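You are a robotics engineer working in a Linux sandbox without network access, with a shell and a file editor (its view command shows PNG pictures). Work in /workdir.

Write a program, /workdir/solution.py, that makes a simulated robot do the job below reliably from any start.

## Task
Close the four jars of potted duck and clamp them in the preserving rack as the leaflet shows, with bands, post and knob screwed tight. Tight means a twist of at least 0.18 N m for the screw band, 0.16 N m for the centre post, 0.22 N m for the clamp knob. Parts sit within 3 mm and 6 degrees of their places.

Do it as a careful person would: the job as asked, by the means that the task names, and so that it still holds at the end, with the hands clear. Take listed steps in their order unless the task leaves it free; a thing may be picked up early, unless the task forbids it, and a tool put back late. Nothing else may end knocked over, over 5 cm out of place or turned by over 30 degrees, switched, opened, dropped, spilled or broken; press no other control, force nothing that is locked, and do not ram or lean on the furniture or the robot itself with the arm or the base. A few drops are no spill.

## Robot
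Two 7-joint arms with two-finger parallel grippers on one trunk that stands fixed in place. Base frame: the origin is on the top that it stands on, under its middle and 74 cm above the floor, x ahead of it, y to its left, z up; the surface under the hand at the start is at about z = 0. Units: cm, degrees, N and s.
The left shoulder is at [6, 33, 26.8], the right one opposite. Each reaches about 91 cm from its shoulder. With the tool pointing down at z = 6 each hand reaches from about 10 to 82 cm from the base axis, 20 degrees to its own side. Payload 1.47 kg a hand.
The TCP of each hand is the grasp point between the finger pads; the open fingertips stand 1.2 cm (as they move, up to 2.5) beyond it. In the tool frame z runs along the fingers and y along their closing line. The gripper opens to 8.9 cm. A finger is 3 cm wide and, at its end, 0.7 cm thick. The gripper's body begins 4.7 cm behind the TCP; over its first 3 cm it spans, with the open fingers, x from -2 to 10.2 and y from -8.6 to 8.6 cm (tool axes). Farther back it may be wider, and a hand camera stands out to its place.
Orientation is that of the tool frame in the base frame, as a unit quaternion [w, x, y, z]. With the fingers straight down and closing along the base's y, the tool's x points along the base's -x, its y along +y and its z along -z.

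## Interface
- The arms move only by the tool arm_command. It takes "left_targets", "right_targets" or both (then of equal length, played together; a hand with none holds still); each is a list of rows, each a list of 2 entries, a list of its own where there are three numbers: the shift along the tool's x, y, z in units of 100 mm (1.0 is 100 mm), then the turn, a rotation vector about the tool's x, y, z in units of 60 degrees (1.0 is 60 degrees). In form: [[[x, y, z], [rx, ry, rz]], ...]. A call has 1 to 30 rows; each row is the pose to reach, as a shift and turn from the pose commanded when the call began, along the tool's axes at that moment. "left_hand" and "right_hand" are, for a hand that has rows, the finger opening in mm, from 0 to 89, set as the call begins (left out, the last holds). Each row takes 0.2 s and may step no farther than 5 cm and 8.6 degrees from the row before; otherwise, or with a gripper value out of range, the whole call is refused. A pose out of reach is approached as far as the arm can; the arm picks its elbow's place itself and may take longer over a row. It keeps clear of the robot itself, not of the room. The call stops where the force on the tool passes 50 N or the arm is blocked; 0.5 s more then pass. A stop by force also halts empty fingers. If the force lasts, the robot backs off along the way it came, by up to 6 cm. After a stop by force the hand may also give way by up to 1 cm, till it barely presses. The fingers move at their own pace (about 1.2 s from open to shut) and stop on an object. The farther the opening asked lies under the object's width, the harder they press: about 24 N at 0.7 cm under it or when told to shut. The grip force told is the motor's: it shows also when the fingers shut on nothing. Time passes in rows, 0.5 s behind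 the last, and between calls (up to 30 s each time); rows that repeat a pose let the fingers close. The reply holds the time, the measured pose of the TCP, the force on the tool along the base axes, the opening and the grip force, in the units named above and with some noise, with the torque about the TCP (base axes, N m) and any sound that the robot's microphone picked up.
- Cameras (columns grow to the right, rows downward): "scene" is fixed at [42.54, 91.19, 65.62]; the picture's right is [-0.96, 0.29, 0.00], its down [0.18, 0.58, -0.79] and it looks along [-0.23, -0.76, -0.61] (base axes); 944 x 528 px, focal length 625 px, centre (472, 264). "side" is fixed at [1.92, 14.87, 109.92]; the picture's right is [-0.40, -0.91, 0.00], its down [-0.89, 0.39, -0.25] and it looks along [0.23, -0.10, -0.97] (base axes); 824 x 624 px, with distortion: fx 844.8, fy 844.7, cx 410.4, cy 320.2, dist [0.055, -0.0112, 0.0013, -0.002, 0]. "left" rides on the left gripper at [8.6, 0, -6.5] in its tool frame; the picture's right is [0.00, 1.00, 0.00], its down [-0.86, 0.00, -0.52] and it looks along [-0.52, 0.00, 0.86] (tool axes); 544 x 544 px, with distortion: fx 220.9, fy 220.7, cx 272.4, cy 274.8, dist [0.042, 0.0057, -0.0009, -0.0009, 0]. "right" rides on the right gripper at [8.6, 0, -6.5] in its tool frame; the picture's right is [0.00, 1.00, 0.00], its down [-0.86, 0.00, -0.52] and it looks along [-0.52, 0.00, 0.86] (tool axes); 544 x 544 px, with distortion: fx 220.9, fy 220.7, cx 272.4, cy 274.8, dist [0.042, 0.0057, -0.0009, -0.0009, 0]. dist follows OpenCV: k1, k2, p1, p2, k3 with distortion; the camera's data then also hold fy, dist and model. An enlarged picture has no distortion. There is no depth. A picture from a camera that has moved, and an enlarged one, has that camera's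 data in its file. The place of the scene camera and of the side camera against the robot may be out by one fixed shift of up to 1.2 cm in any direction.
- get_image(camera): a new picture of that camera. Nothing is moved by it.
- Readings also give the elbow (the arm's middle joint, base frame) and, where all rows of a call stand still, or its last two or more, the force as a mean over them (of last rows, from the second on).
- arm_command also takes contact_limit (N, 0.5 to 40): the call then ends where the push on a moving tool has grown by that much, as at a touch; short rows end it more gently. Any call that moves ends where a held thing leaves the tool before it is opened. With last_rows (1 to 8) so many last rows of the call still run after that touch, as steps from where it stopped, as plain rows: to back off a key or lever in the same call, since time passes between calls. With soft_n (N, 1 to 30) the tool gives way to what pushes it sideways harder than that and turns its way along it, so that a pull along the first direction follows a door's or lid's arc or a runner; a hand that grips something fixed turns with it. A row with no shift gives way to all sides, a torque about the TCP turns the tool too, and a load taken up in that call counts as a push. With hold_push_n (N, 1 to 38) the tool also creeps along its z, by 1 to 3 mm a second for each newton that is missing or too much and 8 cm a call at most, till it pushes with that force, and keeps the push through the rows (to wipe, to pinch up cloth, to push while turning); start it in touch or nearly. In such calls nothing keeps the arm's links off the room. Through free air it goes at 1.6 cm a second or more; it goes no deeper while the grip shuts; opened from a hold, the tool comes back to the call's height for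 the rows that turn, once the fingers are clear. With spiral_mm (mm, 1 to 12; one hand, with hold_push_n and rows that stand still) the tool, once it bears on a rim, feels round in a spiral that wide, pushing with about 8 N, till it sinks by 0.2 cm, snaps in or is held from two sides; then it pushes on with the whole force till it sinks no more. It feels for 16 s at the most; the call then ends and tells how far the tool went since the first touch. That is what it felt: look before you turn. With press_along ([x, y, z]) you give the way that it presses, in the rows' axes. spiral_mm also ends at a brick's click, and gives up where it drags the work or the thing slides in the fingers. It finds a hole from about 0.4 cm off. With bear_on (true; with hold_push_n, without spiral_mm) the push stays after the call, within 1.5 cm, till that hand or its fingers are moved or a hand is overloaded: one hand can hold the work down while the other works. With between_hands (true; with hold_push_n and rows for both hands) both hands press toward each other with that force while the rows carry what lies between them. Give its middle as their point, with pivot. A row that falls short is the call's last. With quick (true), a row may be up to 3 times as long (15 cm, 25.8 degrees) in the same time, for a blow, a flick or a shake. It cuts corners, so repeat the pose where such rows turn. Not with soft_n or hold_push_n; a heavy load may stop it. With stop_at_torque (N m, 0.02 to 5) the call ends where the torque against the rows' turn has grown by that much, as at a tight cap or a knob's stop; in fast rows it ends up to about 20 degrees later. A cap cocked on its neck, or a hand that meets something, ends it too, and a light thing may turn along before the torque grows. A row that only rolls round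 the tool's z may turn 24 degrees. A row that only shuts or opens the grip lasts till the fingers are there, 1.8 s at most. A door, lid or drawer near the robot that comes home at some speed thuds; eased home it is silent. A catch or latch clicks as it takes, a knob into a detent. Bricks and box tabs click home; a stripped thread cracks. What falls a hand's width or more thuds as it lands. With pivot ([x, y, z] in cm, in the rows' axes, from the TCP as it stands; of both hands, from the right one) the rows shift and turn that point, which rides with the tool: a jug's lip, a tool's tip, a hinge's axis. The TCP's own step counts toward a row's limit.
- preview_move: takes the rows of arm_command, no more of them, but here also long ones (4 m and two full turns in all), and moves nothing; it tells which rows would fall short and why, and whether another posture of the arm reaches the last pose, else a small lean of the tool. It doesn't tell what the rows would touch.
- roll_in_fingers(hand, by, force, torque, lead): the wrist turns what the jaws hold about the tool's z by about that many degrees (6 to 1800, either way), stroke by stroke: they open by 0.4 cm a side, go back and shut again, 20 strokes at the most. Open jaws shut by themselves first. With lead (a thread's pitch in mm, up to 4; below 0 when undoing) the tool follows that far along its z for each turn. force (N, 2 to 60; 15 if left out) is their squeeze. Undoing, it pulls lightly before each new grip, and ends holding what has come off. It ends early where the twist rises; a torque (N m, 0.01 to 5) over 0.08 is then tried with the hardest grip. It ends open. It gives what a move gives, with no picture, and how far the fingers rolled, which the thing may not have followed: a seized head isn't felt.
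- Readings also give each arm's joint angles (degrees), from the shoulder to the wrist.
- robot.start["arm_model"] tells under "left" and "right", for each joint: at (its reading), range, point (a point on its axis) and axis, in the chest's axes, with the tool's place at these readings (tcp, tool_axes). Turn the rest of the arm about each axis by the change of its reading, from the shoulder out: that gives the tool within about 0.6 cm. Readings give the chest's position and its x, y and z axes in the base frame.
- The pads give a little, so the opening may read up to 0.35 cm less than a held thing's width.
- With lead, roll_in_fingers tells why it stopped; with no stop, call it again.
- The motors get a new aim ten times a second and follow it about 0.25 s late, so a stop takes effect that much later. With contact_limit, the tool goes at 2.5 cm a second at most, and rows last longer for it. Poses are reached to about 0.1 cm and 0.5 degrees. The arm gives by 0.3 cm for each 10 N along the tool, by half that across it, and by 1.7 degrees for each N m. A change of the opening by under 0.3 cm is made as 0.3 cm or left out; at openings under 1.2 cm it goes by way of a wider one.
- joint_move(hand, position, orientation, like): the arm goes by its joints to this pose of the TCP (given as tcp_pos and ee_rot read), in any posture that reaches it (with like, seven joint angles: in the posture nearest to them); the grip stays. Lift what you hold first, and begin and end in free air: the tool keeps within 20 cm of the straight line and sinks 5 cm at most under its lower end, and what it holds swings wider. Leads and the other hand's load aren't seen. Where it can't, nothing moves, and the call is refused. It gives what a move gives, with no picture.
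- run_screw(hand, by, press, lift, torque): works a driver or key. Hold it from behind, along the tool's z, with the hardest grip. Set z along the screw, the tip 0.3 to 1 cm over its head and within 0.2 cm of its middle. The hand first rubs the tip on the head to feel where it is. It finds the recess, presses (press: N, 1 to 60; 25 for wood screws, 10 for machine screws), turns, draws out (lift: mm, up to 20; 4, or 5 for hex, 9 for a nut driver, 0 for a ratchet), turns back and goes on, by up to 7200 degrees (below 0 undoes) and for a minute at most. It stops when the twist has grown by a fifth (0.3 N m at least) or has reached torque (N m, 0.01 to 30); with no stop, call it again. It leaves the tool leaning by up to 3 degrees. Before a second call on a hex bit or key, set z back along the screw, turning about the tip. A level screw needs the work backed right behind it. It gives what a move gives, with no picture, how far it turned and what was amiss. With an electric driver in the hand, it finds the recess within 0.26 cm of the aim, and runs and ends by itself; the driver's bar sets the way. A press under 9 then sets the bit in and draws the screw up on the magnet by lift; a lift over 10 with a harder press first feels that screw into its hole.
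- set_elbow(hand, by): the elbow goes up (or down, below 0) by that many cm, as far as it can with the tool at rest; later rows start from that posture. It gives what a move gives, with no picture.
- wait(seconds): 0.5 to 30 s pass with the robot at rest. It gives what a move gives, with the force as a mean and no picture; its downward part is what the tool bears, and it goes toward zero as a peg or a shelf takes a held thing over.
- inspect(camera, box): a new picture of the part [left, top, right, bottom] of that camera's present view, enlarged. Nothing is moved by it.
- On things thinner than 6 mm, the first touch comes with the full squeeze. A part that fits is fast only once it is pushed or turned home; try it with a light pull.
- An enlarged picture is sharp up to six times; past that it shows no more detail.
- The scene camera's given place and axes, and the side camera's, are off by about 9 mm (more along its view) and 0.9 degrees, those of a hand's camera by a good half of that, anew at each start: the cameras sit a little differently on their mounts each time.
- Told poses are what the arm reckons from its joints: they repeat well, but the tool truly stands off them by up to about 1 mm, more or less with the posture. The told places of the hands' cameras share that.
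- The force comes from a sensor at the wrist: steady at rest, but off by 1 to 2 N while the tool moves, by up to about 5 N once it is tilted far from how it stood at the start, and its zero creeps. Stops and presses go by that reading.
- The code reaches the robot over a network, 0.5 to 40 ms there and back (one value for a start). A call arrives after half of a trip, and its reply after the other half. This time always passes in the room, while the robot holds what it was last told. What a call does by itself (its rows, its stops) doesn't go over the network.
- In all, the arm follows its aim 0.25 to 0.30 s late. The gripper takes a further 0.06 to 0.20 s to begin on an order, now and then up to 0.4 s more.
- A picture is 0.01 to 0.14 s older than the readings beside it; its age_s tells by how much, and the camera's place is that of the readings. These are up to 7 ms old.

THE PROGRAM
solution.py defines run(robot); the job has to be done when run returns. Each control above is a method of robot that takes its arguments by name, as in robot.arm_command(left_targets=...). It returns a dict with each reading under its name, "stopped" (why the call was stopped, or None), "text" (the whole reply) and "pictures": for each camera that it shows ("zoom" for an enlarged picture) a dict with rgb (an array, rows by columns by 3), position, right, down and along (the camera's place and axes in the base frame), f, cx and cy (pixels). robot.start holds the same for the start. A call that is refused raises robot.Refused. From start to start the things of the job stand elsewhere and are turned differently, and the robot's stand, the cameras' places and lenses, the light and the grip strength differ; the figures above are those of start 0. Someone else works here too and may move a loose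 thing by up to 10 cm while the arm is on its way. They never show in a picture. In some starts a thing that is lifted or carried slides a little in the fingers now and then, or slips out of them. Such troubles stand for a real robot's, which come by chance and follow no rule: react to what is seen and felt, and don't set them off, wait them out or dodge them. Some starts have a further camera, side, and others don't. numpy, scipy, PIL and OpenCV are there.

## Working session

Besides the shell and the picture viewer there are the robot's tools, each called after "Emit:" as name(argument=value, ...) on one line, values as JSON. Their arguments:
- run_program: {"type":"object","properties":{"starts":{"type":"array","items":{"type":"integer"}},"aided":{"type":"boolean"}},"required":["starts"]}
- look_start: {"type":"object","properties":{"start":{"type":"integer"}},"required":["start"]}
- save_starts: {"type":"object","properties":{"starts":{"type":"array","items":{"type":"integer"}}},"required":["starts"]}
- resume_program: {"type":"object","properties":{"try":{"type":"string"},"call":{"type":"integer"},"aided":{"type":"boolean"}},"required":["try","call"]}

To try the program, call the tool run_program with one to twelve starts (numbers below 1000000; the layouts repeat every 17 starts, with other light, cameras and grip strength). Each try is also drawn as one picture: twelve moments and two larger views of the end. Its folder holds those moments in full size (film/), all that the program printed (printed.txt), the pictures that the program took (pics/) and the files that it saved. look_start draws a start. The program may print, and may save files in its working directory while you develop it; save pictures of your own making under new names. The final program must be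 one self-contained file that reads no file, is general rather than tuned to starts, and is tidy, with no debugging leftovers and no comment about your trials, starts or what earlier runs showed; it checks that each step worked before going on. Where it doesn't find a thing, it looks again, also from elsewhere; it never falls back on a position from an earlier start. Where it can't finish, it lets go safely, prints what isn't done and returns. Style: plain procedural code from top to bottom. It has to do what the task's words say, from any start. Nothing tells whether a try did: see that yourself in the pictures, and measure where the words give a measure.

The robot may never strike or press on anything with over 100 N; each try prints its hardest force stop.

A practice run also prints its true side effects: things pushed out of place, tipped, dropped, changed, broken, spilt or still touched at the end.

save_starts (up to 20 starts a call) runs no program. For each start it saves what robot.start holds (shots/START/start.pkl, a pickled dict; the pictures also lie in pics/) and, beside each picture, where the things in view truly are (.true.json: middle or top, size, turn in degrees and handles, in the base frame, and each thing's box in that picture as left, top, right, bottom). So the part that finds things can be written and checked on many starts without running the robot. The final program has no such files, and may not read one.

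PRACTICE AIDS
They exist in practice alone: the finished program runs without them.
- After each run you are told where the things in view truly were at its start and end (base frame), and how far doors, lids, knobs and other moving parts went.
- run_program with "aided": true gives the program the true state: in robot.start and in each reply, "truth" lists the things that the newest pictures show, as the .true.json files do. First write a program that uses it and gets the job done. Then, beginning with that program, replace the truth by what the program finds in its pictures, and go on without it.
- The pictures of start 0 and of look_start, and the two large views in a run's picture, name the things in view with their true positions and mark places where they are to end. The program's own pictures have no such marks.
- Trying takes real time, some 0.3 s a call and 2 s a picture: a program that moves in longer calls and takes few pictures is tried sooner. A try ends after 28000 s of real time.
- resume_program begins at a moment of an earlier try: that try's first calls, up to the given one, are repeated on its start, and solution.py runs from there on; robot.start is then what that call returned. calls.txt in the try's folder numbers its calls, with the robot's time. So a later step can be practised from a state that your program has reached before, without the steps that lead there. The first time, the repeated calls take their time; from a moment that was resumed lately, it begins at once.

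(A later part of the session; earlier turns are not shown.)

```bash
cd /workdir; sed -n 940,1370p dev/main.py; cat dev/trace.py
```

```text
def reach_for(hand, thing, grip, joints):
    return close_in(hand, thing, grip) if bring(hand, joints) else fail(hand, thing, thing["pose"] @ grip)


def let_go(hand, kind):
    """Opens the fingers and draws them back from a part."""
    set_gap(hand, PARTS[kind]["width"] + 1.2)
    rig["held"][hand] = None
    glide(hand, tool(hand) @ standoff(kind), 1)


def holding(hand):
    """Measures how the held part sits in the fingers; tells whether it is still there."""
    thing, grip = rig["held"][hand]
    kind = thing["kind"]
    if gripping(hand, kind):
        square = turned(bearing((0, 0), grip[:3, Y]) - 90)
        guess = tool(hand) @ inv(grip) @ square
        pose, score = fit(close_view(hand, kind, guess, 1), kind, guess, [0.4, 0.08, 0.4, 1.5, 8, 3 * (kind == "cross")])
        if score > 0.3:
            rig["held"][hand] = (thing, square @ inv(pose) @ tool(hand))
        return True
    rig["held"][hand] = None
    thing["lost"] = True
    return False


def pick_up(hand, thing, grip, joints):
    if not reach_for(hand, thing, grip, joints):
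        return False
    unladen = rig["now"][hand + "_wrist_force"][Z]
    set_gap(hand, PARTS[thing["kind"]]["width"] - 0.8)
    if not gripping(hand, thing["kind"]):
        fail(hand, thing, tool(hand))
        let_go(hand, thing["kind"])
        return False
    rig["held"][hand] = (thing, grip)
    glide(hand, up(2) @ tool(hand), 0.5)
    if unladen - rig["now"][hand + "_wrist_force"][Z] > HEAVY:
        glide(hand, up(-2) @ tool(hand), 0.5)
        let_go(hand, thing["kind"])
        return fail(hand, thing, thing["pose"] @ grip)
    rise(hand)
    return holding(hand)


def held_pose(hand):
    return tool(hand) @ inv(rig["held"][hand][1])


def pass_over(giver):
    """Passes a part that is held from below or from the side to the other hand; tells whether that holds it."""
    thing, grip = rig["held"][giver]
    kind, taker, lying = thing["kind"], OTHER[giver], thing["pose"]
    _, giving, take, taking = plan_passing(giver, thing, grip)
    arrived = giving is not None and bring(giver, giving)
    if not (holding(giver) and arrived):
        return False
    thing["pose"] = held_pose(giver)
    if travel(taker, taking) and close_in(taker, thing, take):
        set_gap(taker, PARTS[kind]["width"] - 0.8)
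        if gripping(taker, kind):
            rig["held"][taker] = (thing, take)
    thing["pose"] = lying
    empty = giver if rig["held"][taker] else taker
    let_go(empty, kind)
    glide(empty, tool(empty) @ up(-6), 2)
    return holding(OTHER[empty]) and empty == giver


def clear_spots(thing):
    """Places on the table with room for a part, the nearest to where it lay first."""
    spots = thing["pose"][:2, 3] + np.mgrid[-40:41:4, -60:61:4].reshape(2, -1).T
    free = (np.abs(spots[:, X] - 31) < 13) & (np.abs(spots[:, Y] - 15) < 50)
    for other in things:
        if other is not thing and PARTS[other["kind"]]["body"]:
            reach = PARTS[other["kind"]]["body"][0][0] + PARTS[thing["kind"]]["body"][0][0]
            free &= norm(spots - other["pose"][:2, 3], axis=1) > reach + 1.5
    return sorted(spots[free], key=lambda spot: norm(spot - thing["pose"][:2, 3]))


def put_down(hand):
    """Sets the held part down on a clear spot, upright if the grip allows."""
    thing, grip = rig["held"][hand]
    body = PARTS[thing["kind"]]["body"]
    stance = levelled(thing["pose"]) if steep(thing, grip) else frame()
    height = 1 + np.interp(lean(stance), (0, 90, 180), (0, body[0][0], body[-1][2]))
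    fail(hand, thing, thing["pose"] @ grip)
    for spot in clear_spots(thing)[:60]:
        _, goal, joints = plan_release(hand, thing, grip, frame([*spot, height], stance[:3, :3]))
        if goal is not None and bring(hand, joints):
            glide(hand, up(1.5) @ goal @ grip, 1.5, contact_limit=5)
            break
    for _ in range(8):
        if not gripping(hand, thing["kind"]) or glide(hand, up(-3) @ tool(hand), 0.1, contact_limit=4):
            break
    thing["pose"], thing["lost"] = held_pose(hand), not gripping(hand, thing["kind"])
    let_go(hand, thing["kind"])


# ---------------------------------------------------------------- putting parts in place

def lower_onto(hand, goal):
    """Lowers the held part from just over its seat till it bears; tells whether it went home."""
    part = PARTS[rig["held"][hand][0]["kind"]]
    grip = rig["held"][hand][1]
    for _ in range(2):
        glide(hand, goal @ up(part["entry"] + 0.4) @ grip, 0.5, contact_limit=5)
    seated = goal[Z, 3] + part["rest"] + 0.3
    for push in (4, 7):
        glide(hand, goal @ up(-0.2) @ grip, 0.1, contact_limit=push)
        if held_pose(hand)[Z, 3] < seated:
            return True
    steer(hand, np.zeros((3, 6)), hold_push_n=6, spiral_mm=3, press_along=(-tool(hand)[Z, :3]).tolist())
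    return held_pose(hand)[Z, 3] < seated


def set_on(hand, seat, offset):
    """Carries the held part to its place on a seat and lets it go there; tells whether it sits."""
    thing = rig["held"][hand][0]
    kind = thing["kind"]
    for _ in range(3):
        _, goal, joints = plan_release(hand, thing, rig["held"][hand][1], seat["pose"] @ offset)
        if goal is None:
            return False
        turned_offset = inv(seat["pose"]) @ goal
        arrived = bring(hand, joints)
        if not holding(hand):
            return False
        if not arrived:
            fail(hand, thing, goal @ rig["held"][hand][1])
            continue
        seat["lost"] = not sight(hand, seat)
        if seat["lost"]:
            return False
        goal = seat["pose"] @ turned_offset
        glide(hand, goal @ up(PARTS[kind]["entry"] + 1.5) @ rig["held"][hand][1], 1.5, contact_limit=6)
        if not holding(hand):
            return False
        if lower_onto(hand, goal):
            resting = goal @ up(PARTS[kind]["rest"])
            drag = (held_pose(hand) - resting)[:3, 3] * (1, 1, 0)
            let_go(hand, kind)
            thing["pose"] = frame(drag) @ resting
            thing["lost"] = not sight(hand, thing, tilt=True)
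            thing["fitted"] = not thing["lost"] and not apart(thing["pose"], frame(drag) @ resting, 0.5, 6)
            if thing["fitted"]:
                thing["pose"] = resting
            seat["lost"] = norm(drag) > 0.4
            return thing["fitted"]
        fail(hand, thing, goal @ rig["held"][hand][1])
        rise(hand)
        if not holding(hand):
            return False
    return False


def find_rack_again():
    """Looks for the rack anew and takes what is fitted to it along to where it stands now."""
    rack = known("rack")[0]
    forget(rack)
    survey(["rack"])
    if missing(["rack"]):
        raise RuntimeError("the rack is not to be seen")
    found = known("rack")[0]
    forget(found)
    things.append(rack)
    poses = levelled(found["pose"]) @ turned(np.arange(0, 360, 90))
    poses[:, Z, 3] = 0
    shift = poses[np.argmax(poses[:, :3, X] @ rack["pose"][:3, X])] @ inv(rack["pose"])
    for thing in things:
        if thing["fitted"] or thing is rack:
            thing["pose"], thing["lost"] = shift @ thing["pose"], False


def next_parts(kind, goal):
    """The loose parts of a kind to choose from: first any that lie at the goal, last those elsewhere in the rack."""
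    def within(distance, pose):
        return [thing for thing in known(kind) if norm((centre_of(kind, thing["pose"]) - pose[:3, 3])[:2]) < distance]

    in_rack = [id(thing) for thing in within(9, known("rack")[0]["pose"])]
    return within(7, goal) or [thing for thing in known(kind) if id(thing) not in in_rack] or known(kind)


def install(kind, seat, offset):
    """Fetches a part of a kind and sets it on a seat."""
    hand = "left"
    for _ in range(14):
        if missing([kind]):
            search(hand, kind)
        goal = seat["pose"] @ offset
        resting = goal @ up(PARTS[kind]["rest"])
        for thing in known(kind):
            if kind != "cross" and norm((thing["pose"] - resting)[:3, 3]) < 0.45 and lean(thing["pose"]) < 5:
                thing["pose"], thing["fitted"] = resting, True
                return thing
        plans = [(*choose_hold(thing, goal), thing) for thing in next_parts(kind, goal)]
        _, plan, thing = min(plans, key=lambda each: each[0], default=(np.inf, None, None))
        if plan is None:
            raise RuntimeError(f"no {kind} is to be seen within reach")
        hand, grip, joints = plan
        if pick_up(hand, thing, grip, joints) and steep(thing, grip):
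            pass_over(hand)
            hand = OTHER[hand] if rig["held"][OTHER[hand]] else hand
        done = rig["held"][hand] and not steep(*rig["held"][hand]) and set_on(hand, seat, offset)
        if rig["held"][hand]:
            put_down(hand)
        if seat["lost"]:
            find_rack_again()
        if done:
            return thing
        if thing["lost"]:
            forget(thing)
    raise RuntimeError(f"the {kind} could not be put in its place")


# ---------------------------------------------------------------- screwing

def reach_to_turn(thing, roll):
    """Brings a hand's open fingers round a fitted part, along its axis; returns the hand and the grip."""
    for _ in range(5):
        plans = [(*plan_hold(hand, thing, 0, roll), hand) for hand in SIDE]
        _, grip, joints, hand = min(plans, key=lambda each: each[0])
        if grip is not None and reach_for(hand, thing, grip, joints):
            return hand, grip
        if thing["lost"]:
            find_rack_again()
    raise RuntimeError(f"the {thing['kind']} cannot be reached to screw it")


def gone_down(hand, thing, home):
    """Lets go of a part that has been turned and looks whether it sits at its home."""
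    let_go(hand, thing["kind"])
    thing["pose"] = home
    down = sight(hand, thing, tilt=True) and lean(thing["pose"]) < 4 and thing["pose"][Z, 3] < home[Z, 3] + 0.22
    thing["pose"] = frame(thing["pose"][:3, 3], home[:3, :3])
    return down


def twist_felt(hand, thing):
    """The torque on a hand about a thing's upright axis, in N m."""
    lever = (tool(hand)[:3, 3] - thing["pose"][:3, 3]) / 100
    return (rig["now"][hand + "_ft_torque"] + np.cross(lever, rig["now"][hand + "_wrist_force"]))[Z]


def twist_tight(hand, thing):
    """Turns a part in small steps till the wrist feels that it is tight; tells whether it did.

    It aims well above the twist asked for, and settles for less only where the fingers slip.
    """
    part, start, most = PARTS[thing["kind"]], tool(hand), 0
    step = as_step(inv(start) @ thing["pose"] @ turned(-2) @ inv(thing["pose"]) @ start)
    for _ in range(12):
        steer(hand, np.zeros((3, 6)))
        slack, before = twist_felt(hand, thing), most
        set_gap(hand, part["width"] - 0.8)
        for _ in range(STROKE // 2):
            steer(hand, [step] * 4)
            most = max(most, twist_felt(hand, thing) - slack)
            if most > 1.45 * part["tight"]:
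                return True
        if most == before > 1.15 * part["tight"]:
            return True
        set_gap(hand, part["width"] + 1)
        glide(hand, start)
    return False


def screw_home(thing):
    """Screws the post or the knob down till it is tight."""
    kind, part = thing["kind"], PARTS[thing["kind"]]
    height = thing["pose"][Z, 3] - part["rest"]
    for _ in range(3):
        hand, _ = reach_to_turn(thing, 90)
        for _ in range(5):
            if order("roll_in_fingers", hand=hand, by=1800, force=15, torque=1.2 * part["tight"], lead=1):
                break
        home = up(height - thing["pose"][Z, 3]) @ thing["pose"]
        turn_back(hand)
        tight = twist_tight(hand, thing)
        thing["tight"] = gone_down(hand, thing, home) and tight
        if thing["tight"]:
            return
    raise RuntimeError(f"the {kind} does not screw down tight")


def turn_back(hand):
    """Rolls the open hand back, if its last joint has no room for a stroke."""
    room = JOINT_HIGH[6] - JOINT_SIGN[hand][6] * rig["now"][hand + "_joint angles"][6]
    if room < 2 * STROKE:
        glide(hand, tool(hand) @ turned(-2 * STROKE))


def run_down(band):
    """Spins a band down its thread, pressing on it so that the jar stands still."""
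    part = PARTS["band"]
    height = band["pose"][Z, 3] - part["rest"]
    for _ in range(3):
        hand, grip = reach_to_turn(band, 180)
        home = up(height - band["pose"][Z, 3]) @ band["pose"]
        for left in np.linspace(band["pose"][Z, 3] - height, 0, 4)[:3]:
            glide(hand, up(left) @ home @ grip, 0.5)
            set_gap(hand, part["width"] - 0.8)
            steer(hand, [(0, 0, 0, 0, 0, max(angle, 0)) for angle in range(-24, 181, 12)], hold_push_n=8)
            set_gap(hand, part["width"] + 1)
            glide(hand, up(0.25) @ tool(hand))
            steer(hand, [(0, 0, 0, 0, 0, -angle) for angle in range(20, 181, 20)])
        if gone_down(hand, band, home):
            return
    raise RuntimeError("a band does not run down its thread")


def plan_tightening(rack, jar, band):
    """Chooses a hand that holds a jar from the side and a grip for the other hand on its band."""
    best = (np.inf, None)
    outward = bearing(rack["pose"][:3, 3], jar["pose"][:3, 3])
    for holder, twister in OTHER.items():
        beside = obstacles(holder, [jar])
        for heading in outward + 180 + np.arange(-70, 71, 10):
            hold = pointing((jar["pose"] @ up(3.7))[:3, 3], heading, 75) @ up(-1.2)
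            way = [hovering(hold @ up(-7)), hold @ up(-7), hold @ up(-3.5), hold]
            cost, _, holder_joints = best_way(holder, [way], 7.2, beside, shunned(holder, jar, hold[None]),
                                              limit=min(best[0], BLOCKED))
            if not holder_joints:
                continue
            start = frame(band["pose"][:3, 3], spin(Z, heading + STROKE / 2))
            inner = start @ np.array([grips("band", pitch)[0] for pitch in (0, -15, -30)])
            outer = inner @ standoff("band")
            ways = np.stack([hovering(outer), outer, start @ turned(-STROKE) @ inv(start) @ inner, inner], 1)
            more, index, twister_joints = best_way(twister, ways, 6.3, obstacles(twister, [jar, band], holder_joints[1]),
                                                   (0, 2, 4) + shunned(twister, band, inner), STROKE)
            if twister_joints and cost + more < best[0]:
                grip = inv(band["pose"]) @ inner[index]
                best = (cost + more, (holder, inv(band["pose"]) @ hold, holder_joints[0], grip, twister_joints[0]))
    return best[1]


def steady(hand, band, hold):
    """Takes hold of a band's jar from a hover beside it; tells whether it did."""
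    set_gap(hand, 7.2)
    if glide(hand, band["pose"] @ hold @ up(-7), 1.5, contact_limit=8):
        return False
    band["lost"] = not sight(hand, band)
    if band["lost"] or glide(hand, band["pose"] @ hold @ up(-5), 1, contact_limit=8):
        return False
    glide(hand, band["pose"] @ hold, 0.4, contact_limit=6)
    if apart(tool(hand), band["pose"] @ hold, 0.8, 4):
        return False
    set_gap(hand, PARTS["jar"]["width"] - 0.8)
    return gripping(hand, "jar")


def tighten(rack, jar, band):
    """Tightens a band with one hand while the other holds its jar."""
    for _ in range(5):
        plan = plan_tightening(rack, jar, band)
        if plan is None:
            break
        holder, hold, holder_joints, grip, twister_joints = plan
        twister = OTHER[holder]
        if bring(holder, holder_joints):
            if steady(holder, band, hold):
                if travel(twister, twister_joints) and close_in(twister, band, grip):
                    tight = twist_tight(twister, band)
                    band["tight"] = gone_down(twister, band, band["pose"]) and tight
                park(twister)
            set_gap(holder, 7.2)
            if tool(holder)[Z, 3] < HOVER / 2:
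                glide(holder, band["pose"] @ hold @ up(-7), 1)
            rise(holder)
        if band["tight"]:
            return
        fail(holder, jar, band["pose"] @ hold)
        if band["lost"]:
            find_rack_again()
    raise RuntimeError("a band cannot be tightened")


# ---------------------------------------------------------------- the job

def begin(robot):
    things.clear()
    rig.update(robot=robot, now=robot.start, held=dict.fromkeys(SIDE), mount=dict.fromkeys(SIDE, frame()))
    rig["lens"] = {hand: inv(tool(hand)) @ camera_pose(robot.start["pictures"][hand]) for hand in SIDE}
    rig["parked"] = {hand: rest_posture(hand, pointing([28, 74 * side, 36], 62 * side)) for hand, side in SIDE.items()}


def assemble():
    take_stock()
    rack = known("rack")[0]
    post = install("post", rack, up(PLATE))
    screw_home(post)
    jars = [install("jar", rack, frame([x, y, PLATE])) for x, y in RINGS]
    lids = [install("lid", jar, up(6.56)) for jar in jars]
    bands = []
    for lid in lids:
        bands.append(install("band", lid, up(-0.51)))
        run_down(bands[-1])
    for jar, band in zip(jars, bands):
        tighten(rack, jar, band)
    post["pose"] = frame(post["pose"][:3, 3], rack["pose"][:3, :3])
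    cross = install("cross", post, up(8.14))
    screw_home(install("knob", cross, up(1.8)))


def report():
    """Prints what is not done."""
    for kind in ("post", "jar", "lid", "band", "cross", "knob"):
        fitted = known(kind, fitted=True)
        if len(fitted) < PARTS[kind]["count"]:
            print(f"Not done: {PARTS[kind]['count'] - len(fitted)} x {kind} not in place.")
        if "tight" in PARTS[kind] and not all(thing["tight"] for thing in fitted):
            print(f"Not done: {sum(not thing['tight'] for thing in fitted)} x {kind} not screwed tight.")


def run(robot):
    begin(robot)
    try:
        assemble()
    except (RuntimeError, robot.Refused) as trouble:
        print(f"Stopped: {trouble}.")
    for hand in SIDE:
        if rig["held"][hand]:
            put_down(hand)
        park(hand)
    report()


# ================= development tracing =================
import pickle, time, traceback
np.set_printoptions(precision=2, suppress=True, linewidth=200)
_t = dict(n=0)
def _log(*a): print('[%4.0f]' % rig['now']['time_s'], *a, flush=True)
def _pose(p): return '%s lean %.1f' % (p[:3, 3], lean(p))
def _draw(view, kind, pose, name):
    im = (255 * (view['rgb'][:, :, ::-1] / 255.) ** 0.8).astype(np.uint8).copy()
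    for u in pixels(view, pose, outline(LOOKS[kind], (inv(pose) @ view['pose'])[:3, 3])[0]):
        cv2.circle(im, (int(u[0]), int(u[1])), 1, (255, 0, 255), -1)
    cv2.imwrite(name + '.jpg', im, [1, 85])
def _things():
    for t in things: _log('   thing', t['kind'], 'fitted' if t['fitted'] else '', (t['pose'] @ up(PARTS[t['kind']]['body'][-1][2] / 2 if PARTS[t['kind']]['body'] else 0))[:3, 3], 'lean %.0f score %.2f' % (lean(t['pose']), t['score']))
_order = order
def order(control, **a):
    try: s = _order(control, **a)
    except Exception as e:
        _log('REFUSED', control, {k: np.round(v, 1).tolist() if k in ('position', 'like') else v for k, v in a.items() if 'targets' not in k}, str(e)[:200]); raise
    n = rig['now']; h = a.get('hand') or ('left' if 'left_targets' in a else 'right')
    skip = ('time_s', 'left_', 'right_', 'chest')
    ex = ' | '.join(l for l in n['text'].split('\n') if l and not l.startswith(skip) and 'allow a turn' not in l)
    q = np.array(n[h + '_joint angles'])
    d = ' DIFF %.0f' % np.abs(q - a['like']).max() if 'like' in a and np.abs(q - a['like']).max() > 15 else ''
    _log(control[:5], h[0], {k: v for k, v in a.items() if k not in ('hand', 'position', 'orientation', 'like') and 'targets' not in k} or '', n[h + '_tcp_pos'], 'q', q.round().astype(int).tolist(), 'gap', n[h + '_finger_gap'], 'F', n[h + '_wrist_force'], 'Tz', n[h + '_ft_torque'][2], d, 'STOP ' + s if s else '', ex[:250])
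    return s
_NAMES = dict(rack='rack', post='post', jar='jar', lid='lid', band='band', cross='cross', knob='knob', leaflet='leaflet')
def enlarged(hand, box):
    r = rig['robot'].inspect(camera=hand, box=[int(edge) for edge in box]); _t['truth'] = r.get('truth')
    return r['pictures']['zoom']
def _true(kind, p):
    c = (p @ up(PARTS[kind]['body'][-1][2] / 2 if PARTS[kind]['body'] else 0))[:3, 3]
    ts = [t for t in _t.get('truth') or [] if kind in t['name']]
    if not ts: return ''
    t = min(ts, key=lambda t: norm(c - t['centre']))
    return 'TRUE off %s tilt %s yaw %s' % (np.array(t['centre']) - c, t['tilt'], t['yaw'])
def _alltruth(tag, kinds=None):
    if 'truth' not in rig['robot'].start: return
    r = rig['robot'].get_image(camera='scene')
    _log('TRUTH', tag, [(t['name'].split()[-1], t['centre'], t.get('yaw'), t.get('tilt')) for t in r['truth'] if not kinds or t['name'].split()[-1] in kinds])
_fit = fit
def fit(view, kind, pose, spread, *a, **k):
    p, s = _fit(view, kind, pose, spread, *a, **k)
    if view['rgb'].shape[1] < 1000:
        _t['n'] += 1; d = inv(pose) @ p
        _log('  fit#%d' % _t['n'], kind, _pose(p), 'score %.2f' % s, 'delta', as_step(d), _true(kind, p)); _draw(view, kind, p, 'fit%03d_%s' % (_t['n'], kind))
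    return p, s
_calibrate = calibrate
def calibrate(hand, rack):
    ok = _calibrate(hand, rack); _log('MOUNT', hand, ok, as_step(rig['mount'][hand]).round(4).tolist()); return ok

def _wrap(name, show):
    f = globals()[name]
    def g(*a, **k):
        _log('>>', name, show(*a, **k)); r = f(*a, **k)
        _log('<<', name, r if isinstance(r, (bool, np.bool_)) else '')
        if isinstance(r, (bool, np.bool_)) and not r: _alltruth(name)
        return r
    globals()[name] = g
def _wrap2(name):
    f = globals()[name]
    def g(hand, thing):
        ks = ('rack', 'post', 'knob', 'cross') if thing['kind'] != 'band' else None
        if ks: _alltruth('before twist', ks)
        r = f(hand, thing)
        if ks: _alltruth('after twist', ks)
        return r
    globals()[name] = g
_wrap('install', lambda kind, *a, **k: kind)
_wrap('pick_up', lambda hand, thing, grip, *a: '%s %s %s pitch %.0f' % (hand, thing['kind'], _pose(thing['pose']), 180 - lean(grip)))
_wrap('set_on', lambda hand, *a: hand)
_wrap('lower_onto', lambda hand, goal: '%s goal %s' % (hand, goal[:3, 3]))
_wrap('screw_home', lambda thing: thing['kind'])
_wrap('run_down', lambda *a: '')
_wrap('tighten', lambda *a: '')
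_wrap2('twist_tight')
_wrap('twist_tight', lambda hand, thing: hand + ' ' + thing['kind'])
_wrap('put_down', lambda hand: hand)
_wrap('pass_over', lambda hand: hand)
_wrap('search', lambda hand, kind: hand + ' ' + kind)
_look_for = look_for
def look_for(hand, kind):
    f = _look_for(hand, kind); _log('FINDS', hand, kind, ['%s lean %.0f %.2f %s' % (centre_of(kind, t['pose']), lean(t['pose']), t['score'], _true(kind, t['pose'])) for t in f]); return f
_wrap('find_rack_again', lambda: '')
_wrap('gone_down', lambda *a: '')
_wrap('steady', lambda hand, *a: hand)
_wrap('look_around', lambda hand, kinds: '%s %s' % (hand, kinds))
_run = run
def run(robot):
    import sys
    try: _run(robot)
    except Exception: traceback.print_exc(file=sys.stdout)
    _things(); print('-' * 2000)
```

```bash
cd /workdir; diff dev/main_026.py dev/main.py; echo ======; grep -n "def travel" -A22 dev/main_024.py; grep -n "def swing" -A14 dev/main_024.py dev/main_026.py; cat dev/t_plan.py; ls runs | tail -30
```

```text
53c53
<         opaque=[(0, 0, -1, 1.85, 0.7, 2.1)], face=(1.1, 2.1),
---
>         walls=[(1.86, 0.7, 2.1)], opaque=[(0, 0, -1, 1.85, 0.7, 2.1)], face=(1.1, 2.1),
56c56
<             opaque=[(0, 0, -1, 1.85, 0.7, 2.1), (0, 0, -1, 0.86, 0, 0.7)])),
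---
>             walls=[(1.86, 0.7, 2.1)], opaque=[(0, 0, -1, 1.85, 0.7, 2.1), (0, 0, -1, 0.86, 0, 0.7)])),
104,105c104
< PITCHES = (0, 10, -10, 20, -20, 30, -30, 45, -45, 60, -60, 72, -72, 90, -90)
< STEEP_PITCHES = (180, 165, -165, 150, -150, 135, -135, 115, -115)
---
> PITCHES = [0] + [sign * pitch for pitch in (10, 20, 30, 45, 60, 72, 90, 115, 135, 150, 165) for sign in (1, -1)] + [180]
565a565,566
>     if kind in ("band", "knob") and (np.abs(poses[..., Z, Z]) < 0.5).all():
>         radius, height = 1, PARTS[kind]["at"]
705,708c706,708
<     if kind in ("jar", "post"):
<         lying = turned(np.arange(0, 360, 10)) @ up(radius + 0.5) @ turned(90, Y) @ up(-height / 2)
<         return [[up(0.7) @ way] for way in ways] + [lying]
<     return [[up(level) @ way] for level in (1, 7.8) for way in ways]
---
>     levels = (0.7,) if kind in ("jar", "post") else (1, 7.8)
>     lying = turned(np.arange(0, 360, 10)) @ up(radius + 0.5) @ turned(90, Y) @ up(-height / 2)
>     return [[up(level) @ way] for level in levels for way in ways] + [lying] * (kind not in ("lid", "cross"))
723c723
<     return (min(alike, default=9) > min(0.8 * height, 3) and crowding(crown, obstacles(hand), 1)[0] < BLOCKED
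---
>     return (min(alike, default=9) > 3 and crowding(crown, obstacles(hand), 1)[0] < BLOCKED
725c725
<             and (kind in ("jar", "post") or abs(eye[Z]) > 0.45 * norm(eye)))
---
>             and (kind != "lid" or abs(eye[Z]) > 0.45 * norm(eye)))
819,821c819,821
< def steep(grip):
<     """Whether a grip is so far from a part's top that the hand could not set it upright."""
<     return lean(grip) < 78
---
> def steep(thing, grip):
>     """Whether a grip is so far from a part's top that the hand could not set it in its place."""
>     return 180 - lean(grip) > PARTS[thing["kind"]]["slant"] + 20
899c899
<         holds = [(*plan_hold(hand, thing, pitch), hand) for pitch in STEEP_PITCHES for hand in SIDE]
---
>         holds = [(*plan_hold(hand, thing, pitch), hand) for pitch in PITCHES for hand in SIDE]
901c901
<             if grip is not None and plan_passing(hand, thing, grip)[0] < np.inf:
---
>             if grip is not None and steep(thing, grip) and plan_passing(hand, thing, grip)[0] < np.inf:
1027c1027
<     stance = levelled(thing["pose"]) if steep(grip) else frame()
---
>     stance = levelled(thing["pose"]) if steep(thing, grip) else frame()
1143c1143
<         if pick_up(hand, thing, grip, joints) and steep(grip):
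---
>         if pick_up(hand, thing, grip, joints) and steep(thing, grip):
1146c1146
<         done = rig["held"][hand] and not steep(rig["held"][hand][1]) and set_on(hand, seat, offset)
---
>         done = rig["held"][hand] and not steep(*rig["held"][hand]) and set_on(hand, seat, offset)
======
373:def travel(hand, joints):
374-    """Takes an arm through free air to a posture; tells whether it got there."""
375-    rise(hand)
376-    if np.abs(joints - rig["now"][hand + "_joint angles"]).max() < 4:
377-        return True
378-    for _ in range(3):
379-        try:
380-            return not any(swing(hand, stop) for stop in route(hand, joints))
381-        except rig["robot"].Refused:
382-            outward = np.array([36, 16 * SIDE[hand], HOVER + 4]) - tool(hand)[:3, 3]
383-            if glide(hand, frame(outward * min(1, 8 / norm(outward))) @ tool(hand), 2):
384-                break
385-    return False
386-
387-
388-def park(hand):
389-    return travel(hand, rig["parked"][hand])
390-
391-
392-def bring(hand, joints):
393-    """Parks the other arm and takes this one to a posture."""
394-    park(OTHER[hand])
395-    return travel(hand, joints)
dev/main_024.py:366:def swing(hand, joints):
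dev/main_024.py-367-    """Moves an arm by its joints to a posture and returns why it stopped, if it did."""
dev/main_024.py-368-    pose = forward(hand, joints)[0]
dev/main_024.py-369-    x, y, z, w = Rotation.from_matrix(pose[:3, :3]).as_quat().tolist()
dev/main_024.py-370-    return order("joint_move", hand=hand, position=pose[:3, 3].tolist(), orientation=[w, x, y, z], like=joints.tolist())
dev/main_024.py-371-
dev/main_024.py-372-
dev/main_024.py-373-def travel(hand, joints):
dev/main_024.py-374-    """Takes an arm through free air to a posture; tells whether it got there."""
dev/main_024.py-375-    rise(hand)
dev/main_024.py-376-    if np.abs(joints - rig["now"][hand + "_joint angles"]).max() < 4:
dev/main_024.py-377-        return True
dev/main_024.py-378-    for _ in range(3):
dev/main_024.py-379-        try:
dev/main_024.py-380-            return not any(swing(hand, stop) for stop in route(hand, joints))
--
dev/main_026.py:397:def swing(hand, joints):
dev/main_026.py-398-    """Moves an arm to a posture, by its joints or else by leading the tool that way; tells whether it got there."""
dev/main_026.py-399-    way = forward(hand, np.linspace(rig["now"][hand + "_joint angles"], joints, 9))[0]
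dev/main_026.py-400-    position, (x, y, z, w) = way[-1, :3, 3].tolist(), Rotation.from_matrix(way[-1, :3, :3]).as_quat().tolist()
dev/main_026.py-401-    try:
dev/main_026.py-402-        return not order("joint_move", hand=hand, position=position, orientation=[w, x, y, z], like=joints.tolist())
dev/main_026.py-403-    except rig["robot"].Refused:
dev/main_026.py-404-        return not any(glide(hand, pose) or apart(tool(hand), pose, 2, 8) for pose in way[1:])
dev/main_026.py-405-
dev/main_026.py-406-
dev/main_026.py-407-def travel(hand, joints):
dev/main_026.py-408-    """Takes an arm through free air to a posture; tells whether it got there."""
dev/main_026.py-409-    rise(hand)
dev/main_026.py-410-    if np.abs(joints - rig["now"][hand + "_joint angles"]).max() < 4:
dev/main_026.py-411-        return True
import sys,pickle,json,glob,time; sys.path.insert(0,'dev')
from main import *
import main
np.set_printoptions(precision=1,suppress=True,linewidth=200)
KIND={'preserving rack':'rack','potted duck jar':'jar','glass lid':'lid','hold-down cross':'cross','screw band':'band','centre post':'post','clamp knob':'knob'}
class R: pass
def load(s):
    r=R(); r.start=pickle.load(open(f'shots/{s}/start.pkl','rb')); begin(r)
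    for f in glob.glob(f'shots/{s}/pics/*.true.json'):
        for t in json.load(open(f))['things']:
            k=KIND[t['name']]; h=PARTS[k]['body'][-1][2]
            p=frame(t['centre'],spin(Z,t['yaw']))@up(-h/2)
            if not any(e['kind']==k and norm(e['pose'][:3,3]-p[:3,3])<1 for e in things):
                things.append(dict(kind=k,pose=p,score=1,fitted=False,failures=[]))
    rack=known('rack')[0]
    things.append(dict(kind='leaflet',pose=frame([min(max(rack['pose'][0,3]+17,48),54),rack['pose'][1,3],0]),score=1,fitted=False,failures=[]))
    return rack
def inst(kind,seat,off):
    goal=seat['pose']@off; t0=time.time()
    plans=[(*choose_hold(t,goal),t) for t in known(kind)]
    if not plans: print('  none',kind); return dict(pose=goal)
    c,p,t=min(plans,key=lambda e:e[0])
    if p is None: print('  INFEASIBLE',kind,t['pose'][:3,3])
    else: print('  %s%s %s c%.0f p%.0f'%(kind,t['pose'][:2,3],p[0][0],c,180-lean(p[1])),'%.0fs'%(time.time()-t0),end=';')
    t['pose']=goal; t['fitted']=True
    if kind in('post','band','knob'):
        print(' turn',['%.0f'%plan_hold(h,t,0,180 if kind=='band' else 90)[0] for h in SIDE],end=';')
    return t
if __name__=='__main__':
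  for s in map(int,sys.argv[1:]):
    rack=load(s); print('start',s,rack['pose'][:2,3],len(things))
    post=inst('post',rack,up(PLATE))
    jars=[inst('jar',rack,frame([x,y,PLATE])) for x,y in RINGS];print()
    lids=[inst('lid',j,up(6.56)) for j in jars];print()
    bands=[inst('band',l,up(-0.51)) for l in lids];print()
    cross=inst('cross',post,up(8.14)); inst('knob',cross,up(1.8));print()
022_start0
022_start3
022_start5
022_start8
023_start100
023_start101
023_start102
023_start103
023_start104
023_start105
023_start106
023_start107
024_start108
024_start109
024_start110
024_start111
024_start112
024_start113
024_start114
024_start115
025_start0
025_start3
025_start5
025_start8
026_start11
026_start14
026_start2
026_start7
027_start1
027_start6
```

```bash
cd /workdir; cat dev/x3.py; echo ==========; cat dev/x4.py; echo ========; cat dev/drops.sh; cat dev/summ.py
```

```text
# ================= experiment: parts are let fall on the way, the program has to recover =================
_x = dict(rng=None, due=False)
_CHANCE = dict(post=0.3, jar=0.25, lid=0.6, band=0.6, cross=0.5, knob=1.0)
_travel = travel
def travel(hand, joints):
    if _x['due'] and rig['held'][hand] and not steep(*rig["held"][hand]):
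        _x['due'] = False
        rng = _x['rng']; kind = rig['held'][hand][0]['kind']
        way = forward(hand, joints)[0][:3, 3] - tool(hand)[:3, 3]; way[2] = 0
        f = rng.uniform(0, 1) * (norm(way) - 4)
        if tool(hand)[0, 3] < 20: f = min(f, 3)
        glide(hand, frame(way / norm(way) * f) @ tool(hand))
        step = np.r_[tool(hand)[:3, :3].T @ way / norm(way) * rng.uniform(0.5, 2.5), 0, 0, 0]
        _log('DROP', kind, 'from', held_pose(hand)[:3, 3], 'speed %.0f' % (5 * norm(step)))
        steer(hand, np.arange(1, 4)[:, None] * step, **{hand + '_hand': 10 * PARTS[kind]['width'] + 12})
        set_gap(hand, PARTS[kind]['width'] - 0.8)
        _alltruth('after drop', (kind,))
        return False
    return _travel(hand, joints)
_install = install
def install(kind, seat, offset):
    if _x['rng'] is None: _x['rng'] = np.random.default_rng(int(abs(seat['pose'][0, 3] * 1000)))
    _x['due'] = _x['rng'].uniform() < _CHANCE[kind] and not seat.get('fake')
    if not seat.get('fake'):
        try: return _install(kind, seat, offset)
        except RuntimeError as e:
            _log('INSTALL FAILED', kind, e); _alltruth('failed', (kind,))
            for h in SIDE:
                if rig['held'][h]: put_down(h)
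    fake = dict(new_thing(kind, seat['pose'] @ offset, 1), fitted=True, fake=True, tight=True)
    things.append(fake)
    return fake
def _skipfake(name):
    f = globals()[name]
    def g(*a):
        if a[-1].get('fake'): return
        try: return f(*a)
        except RuntimeError as e: _log('STEP FAILED', name, e)
    globals()[name] = g
for _n in ('screw_home', 'run_down', 'tighten'): _skipfake(_n)
_install2 = install
def install(kind, seat, offset):
    r = _install2(kind, seat, offset)
    if len(known(kind, fitted=True)) == dict(jar=4, lid=4, band=3, cross=1).get(kind):
        rack = known('rack')[0]; before = rack['pose']
        try:
            find_rack_again(); _log('RACKAGAIN', kind, as_step(inv(before) @ rack['pose']))
        except RuntimeError as e:
            _log('RACKAGAIN failed', kind, e); things.append(rack)
    return r
==========

# ================= experiment: parts stood on their edge =================
def _save(view, name, truth):
    cv2.imwrite(name + '.png', view['rgb'][:, :, ::-1])
    pickle.dump(dict(pose=view['pose'], f=view['f'], centre=view['centre'], truth=truth), open(name + '.pkl', 'wb'))
_wide = wide_view
def wide_view(hand):
    v = _wide(hand)
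    if _t.get('tag'): _save(v, 'e%s_%d_wide' % (_t['tag'], _t['n']), _t['truth'])
    return v
def assemble():
    take_stock()
    rack = known('rack')[0]
    rng = np.random.default_rng(int(abs(rack['pose'][0, 3] * 1000)))
    goal = rack['pose'] @ frame([4.3, 4.3, 6.7])
    for n, kind in enumerate(['band', 'knob', 'band', 'knob', 'band']):
        if missing([kind]): continue
        thing = known(kind)[0]
        _, plan = choose_hold(thing, goal)
        if plan is None: continue
        hand, grip, joints = plan
        if not pick_up(hand, thing, grip, joints): continue
        spots = clear_spots(thing)
        for k in rng.permutation(len(spots))[:40]:
            pose = pointing([*spots[k], 7.5], rng.uniform(0, 360), 84)
            cost, _, j = best_way(hand, [[hovering(pose), pose]], 6.5, obstacles(hand, [thing]))
            if j and cost < 12 and bring(hand, j[0]): break
        glide(hand, pose, 1.5, contact_limit=6)
        let_go(hand, kind); rig['robot'].wait(seconds=3); rise(hand)
        forget(thing); _log('DROP', kind, pose[:3, 3]); _alltruth('after drop', (kind,))
        _t['tag'] = '%d_%s' % (n, kind)
        for _ in range(3):
            if missing([kind]): search(hand, kind)
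            if missing([kind]): break
            thing = known(kind)[-1]
            _, plan = choose_hold(thing, goal)
            if plan is None: _log('INSTALL FAILED no plan'); break
            hand, grip, joints = plan
            ok = pick_up(hand, thing, grip, joints)
            if ok and steep(thing, grip):
                pass_over(hand); hand = OTHER[hand] if rig['held'][OTHER[hand]] else hand
            if rig['held'][hand]: put_down(hand); _alltruth('after drop and put down', (kind,))
            if thing['lost']: forget(thing)
            if ok: break
        _t['tag'] = None
def report(): pass
def _things(): pass
========
for f in "$@"; do echo "=== $f"; grep -E "DROP|FINDS|<< pass_over|INSTALL FAILED|STEP FAILED|>> put_down|<< pick_up False|<< set_on|RACKAGAIN|Traceback|REFUSED" $f/printed.txt | sed -E "s/ TRUE off \[[^]]*\]//g; s/ yaw [-0-9.]+//g; s/ +/ /g" | awk '/DROP/{p=1} p||/RACKAGAIN|FAILED/{print} /<< set_on True/{p=0}' | cut -c1-150; done
import re,sys,ast,numpy as np
for f in sys.argv[1:]:
    L=open(f).read().split('\n'); print('==',f)
    out=[];i=0
    while i<len(L):
        l=L[i]
        m=re.match(r'\[ *(\d+)\] >> twist_tight (\w+) (\w+)',l)
        if m:
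            tz=[];grips=0
            while '<< twist_tight' not in L[i]:
                mm=re.search(r'Tz (-?[\d.]+)',L[i])
                if mm: tz.append(float(mm[1]))
                grips+= "_hand'" in L[i]
                i+=1
            out.append('%s %s %s n%d g%d T%.2f(%s)'%(m[1],m[2][0],m[3],len(tz),grips,max(tz)-tz[0],' '.join('%.2f'%(t-tz[0]) for t in tz[-4:]))+('' if 'True' in L[i] else ' FALSE'))
        i+=1
    print('  '+'\n  '.join(out))
    for l in L:
        if re.search(r'False$|REFUSED|left the tool|heard|blocked|spiral|Stopped|Not done|Traceback|put_down \w|>> find_rack|DIFF|stops so far: [1-9].*STOP',l) or ('STOP' in l and not re.search('as much as was asked|twist at the wrist|too hard',l)):
            print('   !',l[:60],'...',l[-130:] if len(l)>190 else l[60:])
```

```bash
cd /workdir; for s in 1 6; do grep -nE "DROP|FINDS|<< pass_over|INSTALL FAILED|>> put_down|<< pick_up|>> pick_up|TRUTH after" runs/027_start$s/printed.txt | sed -E "s/ yaw [-0-9.]+//g; s/ +/ /g" | cut -c1-260; echo; done
```

```text
161:[ 141] >> pick_up left band [ 39.82 -13.57 0.85] lean 0.2 pitch 0
176:[ 182] << pick_up True
183:[ 202] DROP band [19.92 6.32 7.5 ]
184:[ 202] TRUTH after drop [('band', [39.8, -24.0, 1.8], -152.0, 18), ('band', [33.7, -4.1, 2.0], 90.0, 0), ('band', [6.6, 23.5, 2.6], 138.0, 90), ('band', [50.3, -24.1, 1.6], 163.0, 13)]
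203:[ 203] FINDS left band ['[62.36 67.49 2.28] lean 37 0.74 TRUE off [-55.76 -43.99 0.32] tilt 90', '[65.93 66.3 2.4 ] lean 37 0.76 TRUE off [-59.33 -42.8 0.2 ] tilt 90', '[66.58 70.24 1.49] lean 38 0.77 TRUE off [-59.98 -46.74 1.11] tilt 90']
205:[ 203] INSTALL FAILED no plan
206:[ 203] >> pick_up left knob [ 47.9 -14.41 0.57] lean 0.1 pitch 0
220:[ 249] << pick_up True
227:[ 267] DROP knob [ 19.94 -14.37 7.5 ]
228:[ 267] TRUTH after drop [('knob', [-2.6, 29.1, 1.8], 115.0, 90)]
233:[ 269] FINDS left knob []
244:[ 277] FINDS left knob []
255:[ 293] FINDS left knob []
265:[ 309] FINDS right knob []
283:[ 323] FINDS right knob ['[-2.85 29.22 2.01] lean 90 0.75 TRUE off [ 0.25 -0.12 -0.21] tilt 90', '[ 5.42 24.06 2.54] lean 92 0.66 TRUE off [-8.02 5.04 -0.74] tilt 90']
285:[ 323] >> pick_up left knob [-1.91 29.68 2.01] lean 89.6 pitch 20
300:[ 366] << pick_up True
301:[ 366] >> put_down left
547:[ 547] TRUTH after drop and put down [('knob', [-0.9, 12.5, 1.9], 145.0, 90)]
548:[ 547] >> pick_up left band [33.54 -4.02 0.54] lean 0.3 pitch 0
552:[ 551] << pick_up False
554:[ 551] >> pick_up left knob [-0.2 13.87 2.23] lean 77.5 pitch 72
562:[ 567] << pick_up False
564:[ 567] >> pick_up right band [33.54 -4.02 0.54] lean 0.3 pitch 0
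581:[ 597] << pick_up True
597:[ 629] DROP band [29.66 -8.18 7.5 ]
598:[ 629] TRUTH after drop [('band', [39.8, -24.0, 1.8], -152.0, 18), ('band', [32.2, 0.9, 2.0], -7.0, 0), ('band', [6.6, 23.5, 2.6], 138.0, 90), ('band', [50.3, -24.1, 1.6], 163.0, 13)]
617:[ 630] FINDS right band []
638:[ 662] FINDS left band ['[32.02 0.99 1.46] lean 0 0.92 TRUE off [ 0.18 -0.09 0.54] tilt 0', '[31.44 15.74 2.45] lean 2 0.70 TRUE off [ 0.76 -14.84 -0.45] tilt 0', '[ 6.59 23.67 2.92] lean 90 0.81 TRUE off [ 0.01 -0.17 -0.32] tilt 90']
640:[ 662] >> pick_up left band [32.02 1. 0.41] lean 0.2 pitch 0
653:[ 708] << pick_up True
654:[ 708] >> put_down left
661:[ 726] TRUTH after drop and put down [('band', [39.8, -24.0, 1.8], -152.0, 18), ('band', [32.1, 1.0, 2.0], -141.0, 0), ('band', [6.6, 23.5, 2.6], 138.0, 90), ('band', [50.3, -24.1, 1.6], 163.0, 13)]

160:[ 141] >> pick_up left band [33.16 -6.2 0.39] lean 0.9 pitch 0
175:[ 184] << pick_up True
182:[ 204] DROP band [33.25 54.04 7.5 ]
183:[ 204] TRUTH after drop []
202:[ 205] FINDS left band ['[ 33.39 -33.28 0.72] lean 176 0.80 ']
204:[ 205] >> pick_up right band [ 33.37 -33.21 1.77] lean 175.9 pitch 180
209:[ 239] << pick_up False
213:[ 241] FINDS right band []
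233:[ 256] FINDS left band ['[33.21 57.13 1.31] lean 180 0.95 ', '[33.16 56.92 1.49] lean 34 0.68 ', '[37.3 14.89 2.4 ] lean 2 0.67 ', '[29.82 6.14 2.34] lean 3 0.68 ']
235:[ 256] >> pick_up left band [33.21 57.13 2.36] lean 179.9 pitch 180
249:[ 303] << pick_up True
267:[ 326] << pass_over True
268:[ 326] >> put_down right
276:[ 350] TRUTH after drop and put down [('band', [25.1, 21.6, 1.1], -128.0, 0), ('band', [33.2, -13.8, 2.0], 90.0, 0), ('band', [48.6, -33.4, 1.7], -5.0, 17), ('band', [33.2, -29.4, 2.0], 90.0, 0)]
277:[ 350] >> pick_up right knob [ 40.48 -29.24 0.65] lean 0.8 pitch 0
292:[ 374] << pick_up True
299:[ 393] DROP knob [ 40.48 -33.13 7.5 ]
300:[ 393] TRUTH after drop [('knob', [38.2, -23.3, 2.0], -40.0, 180)]
319:[ 394] FINDS right knob ['[27.11 26.86 4.39] lean 86 0.65 TRUE off [ 11.09 -50.16 -2.39] tilt 180']
335:[ 415] FINDS left knob ['[ 38.18 -23.52 1.58] lean 179 0.90 TRUE off [0.02 0.22 0.42] tilt 180', '[ 38.17 -23.5 0.94] lean 0 0.79 TRUE off [0.03 0.2 1.06] tilt 180']
337:[ 415] >> pick_up left knob [ 38.17 -23.51 2.63] lean 179.4 pitch 180
351:[ 455] << pick_up True
369:[ 477] << pass_over True
370:[ 477] >> put_down right
378:[ 499] TRUTH after drop and put down [('knob', [38.3, -23.1, 2.0], 177.0, 0)]
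379:[ 499] >> pick_up left band [ 33.17 -13.95 0.57] lean 0.4 pitch 0
395:[ 525] << pick_up True
402:[ 543] DROP band [21.28 2.22 7.5 ]
403:[ 543] TRUTH after drop [('band', [25.1, 21.6, 1.1], -128.0, 0), ('band', [21.3, 2.4, 1.1], 108.0, 180), ('band', [48.6, -33.4, 1.7], -5.0, 17), ('band', [33.2, -29.4, 2.0], 90.0, 0)]
416:[ 544] FINDS left band []
433:[ 558] FINDS left band ['[21.32 2.51 1.15] lean 180 0.94 TRUE off [-0.02 -0.11 -0.05] tilt 180', '[21.31 2.42 1.05] lean 28 0.77 TRUE off [-0.01 -0.02 0.05] tilt 180']
435:[ 558] >> pick_up right band [21.33 2.51 2.2 ] lean 179.7 pitch 180
451:[ 611] << pick_up True
468:[ 633] << pass_over True
469:[ 633] >> put_down left
477:[ 658] TRUTH after drop and put down [('band', [25.1, 21.6, 1.1], -128.0, 0), ('band', [21.4, 2.3, 1.1], 57.0, 0), ('band', [48.6, -33.4, 1.7], -5.0, 17), ('band', [33.2, -29.4, 2.0], 90.0, 0)]
478:[ 658] >> pick_up left knob [ 38.34 -23.27 0.87] lean 0.3 pitch 0
493:[ 683] << pick_up True
500:[ 702] DROP knob [ 34.38 -23.08 7.5 ]
501:[ 702] TRUTH after drop [('knob', [32.6, -22.2, 2.0], -40.0, 180)]
512:[ 703] FINDS left knob []
525:[ 712] FINDS left knob ['[ 32.59 -22.81 1.04] lean 178 0.87 TRUE off [0.01 0.61 0.96] tilt 180', '[ 32.56 -22.52 0.76] lean 1 0.78 TRUE off [0.04 0.32 1.24] tilt 180', '[ 32.55 -22.34 1.68] lean 178 0.83 TRUE off [0.05 0.14 0.32] tilt 180']
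527:[ 712] >> pick_up left knob [ 32.6 -22.77 2.09] lean 177.9 pitch 180
541:[ 747] << pick_up True
559:[ 769] << pass_over True
560:[ 769] >> put_down right
568:[ 792] TRUTH after drop and put down [('knob', [32.8, -22.2, 2.0], 114.0, 0)]
569:[ 792] >> pick_up left band [ 33.14 -29.44 0.77] lean 0.5 pitch 0
585:[ 821] << pick_up True
609:[ 856] DROP band [ 41.3 -33.4 7.5]
610:[ 856] TRUTH after drop [('band', [25.1, 21.6, 1.1], -128.0, 0), ('band', [21.4, 2.3, 1.1], 57.0, 0), ('band', [48.6, -33.4, 1.7], -5.0, 17), ('band', [40.7, -33.2, 2.0], -13.0, 157)]
617:[ 857] FINDS left band []
637:[ 867] FINDS left band ['[29.8 5.99 1.95] lean 4 0.67 TRUE off [-8.4 -3.69 -0.85] tilt 0']
656:[ 895] FINDS left band []
676:[ 918] FINDS right band ['[ 40.68 -33.29 2.19] lean 25 0.68 TRUE off [ 0.02 0.09 -0.19] tilt 157', '[ 40.68 -33.3 2.11] lean 157 0.87 TRUE off [ 0.02 0.1 -0.11] tilt 157']
678:[ 918] >> pick_up right band [ 40.68 -33.71 3.08] lean 156.9 pitch 180
691:[ 967] << pick_up True
708:[ 991] << pass_over True
709:[ 991] >> put_down left
717:[1013] TRUTH after drop and put down [('band', [25.1, 21.6, 1.1], -128.0, 0), ('band', [21.4, 2.3, 1.1], 57.0, 0), ('band', [48.6, -33.4, 1.7], -5.0, 17), ('band', [40.5, -25.7, 2.0], 58.0, 0)]
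```

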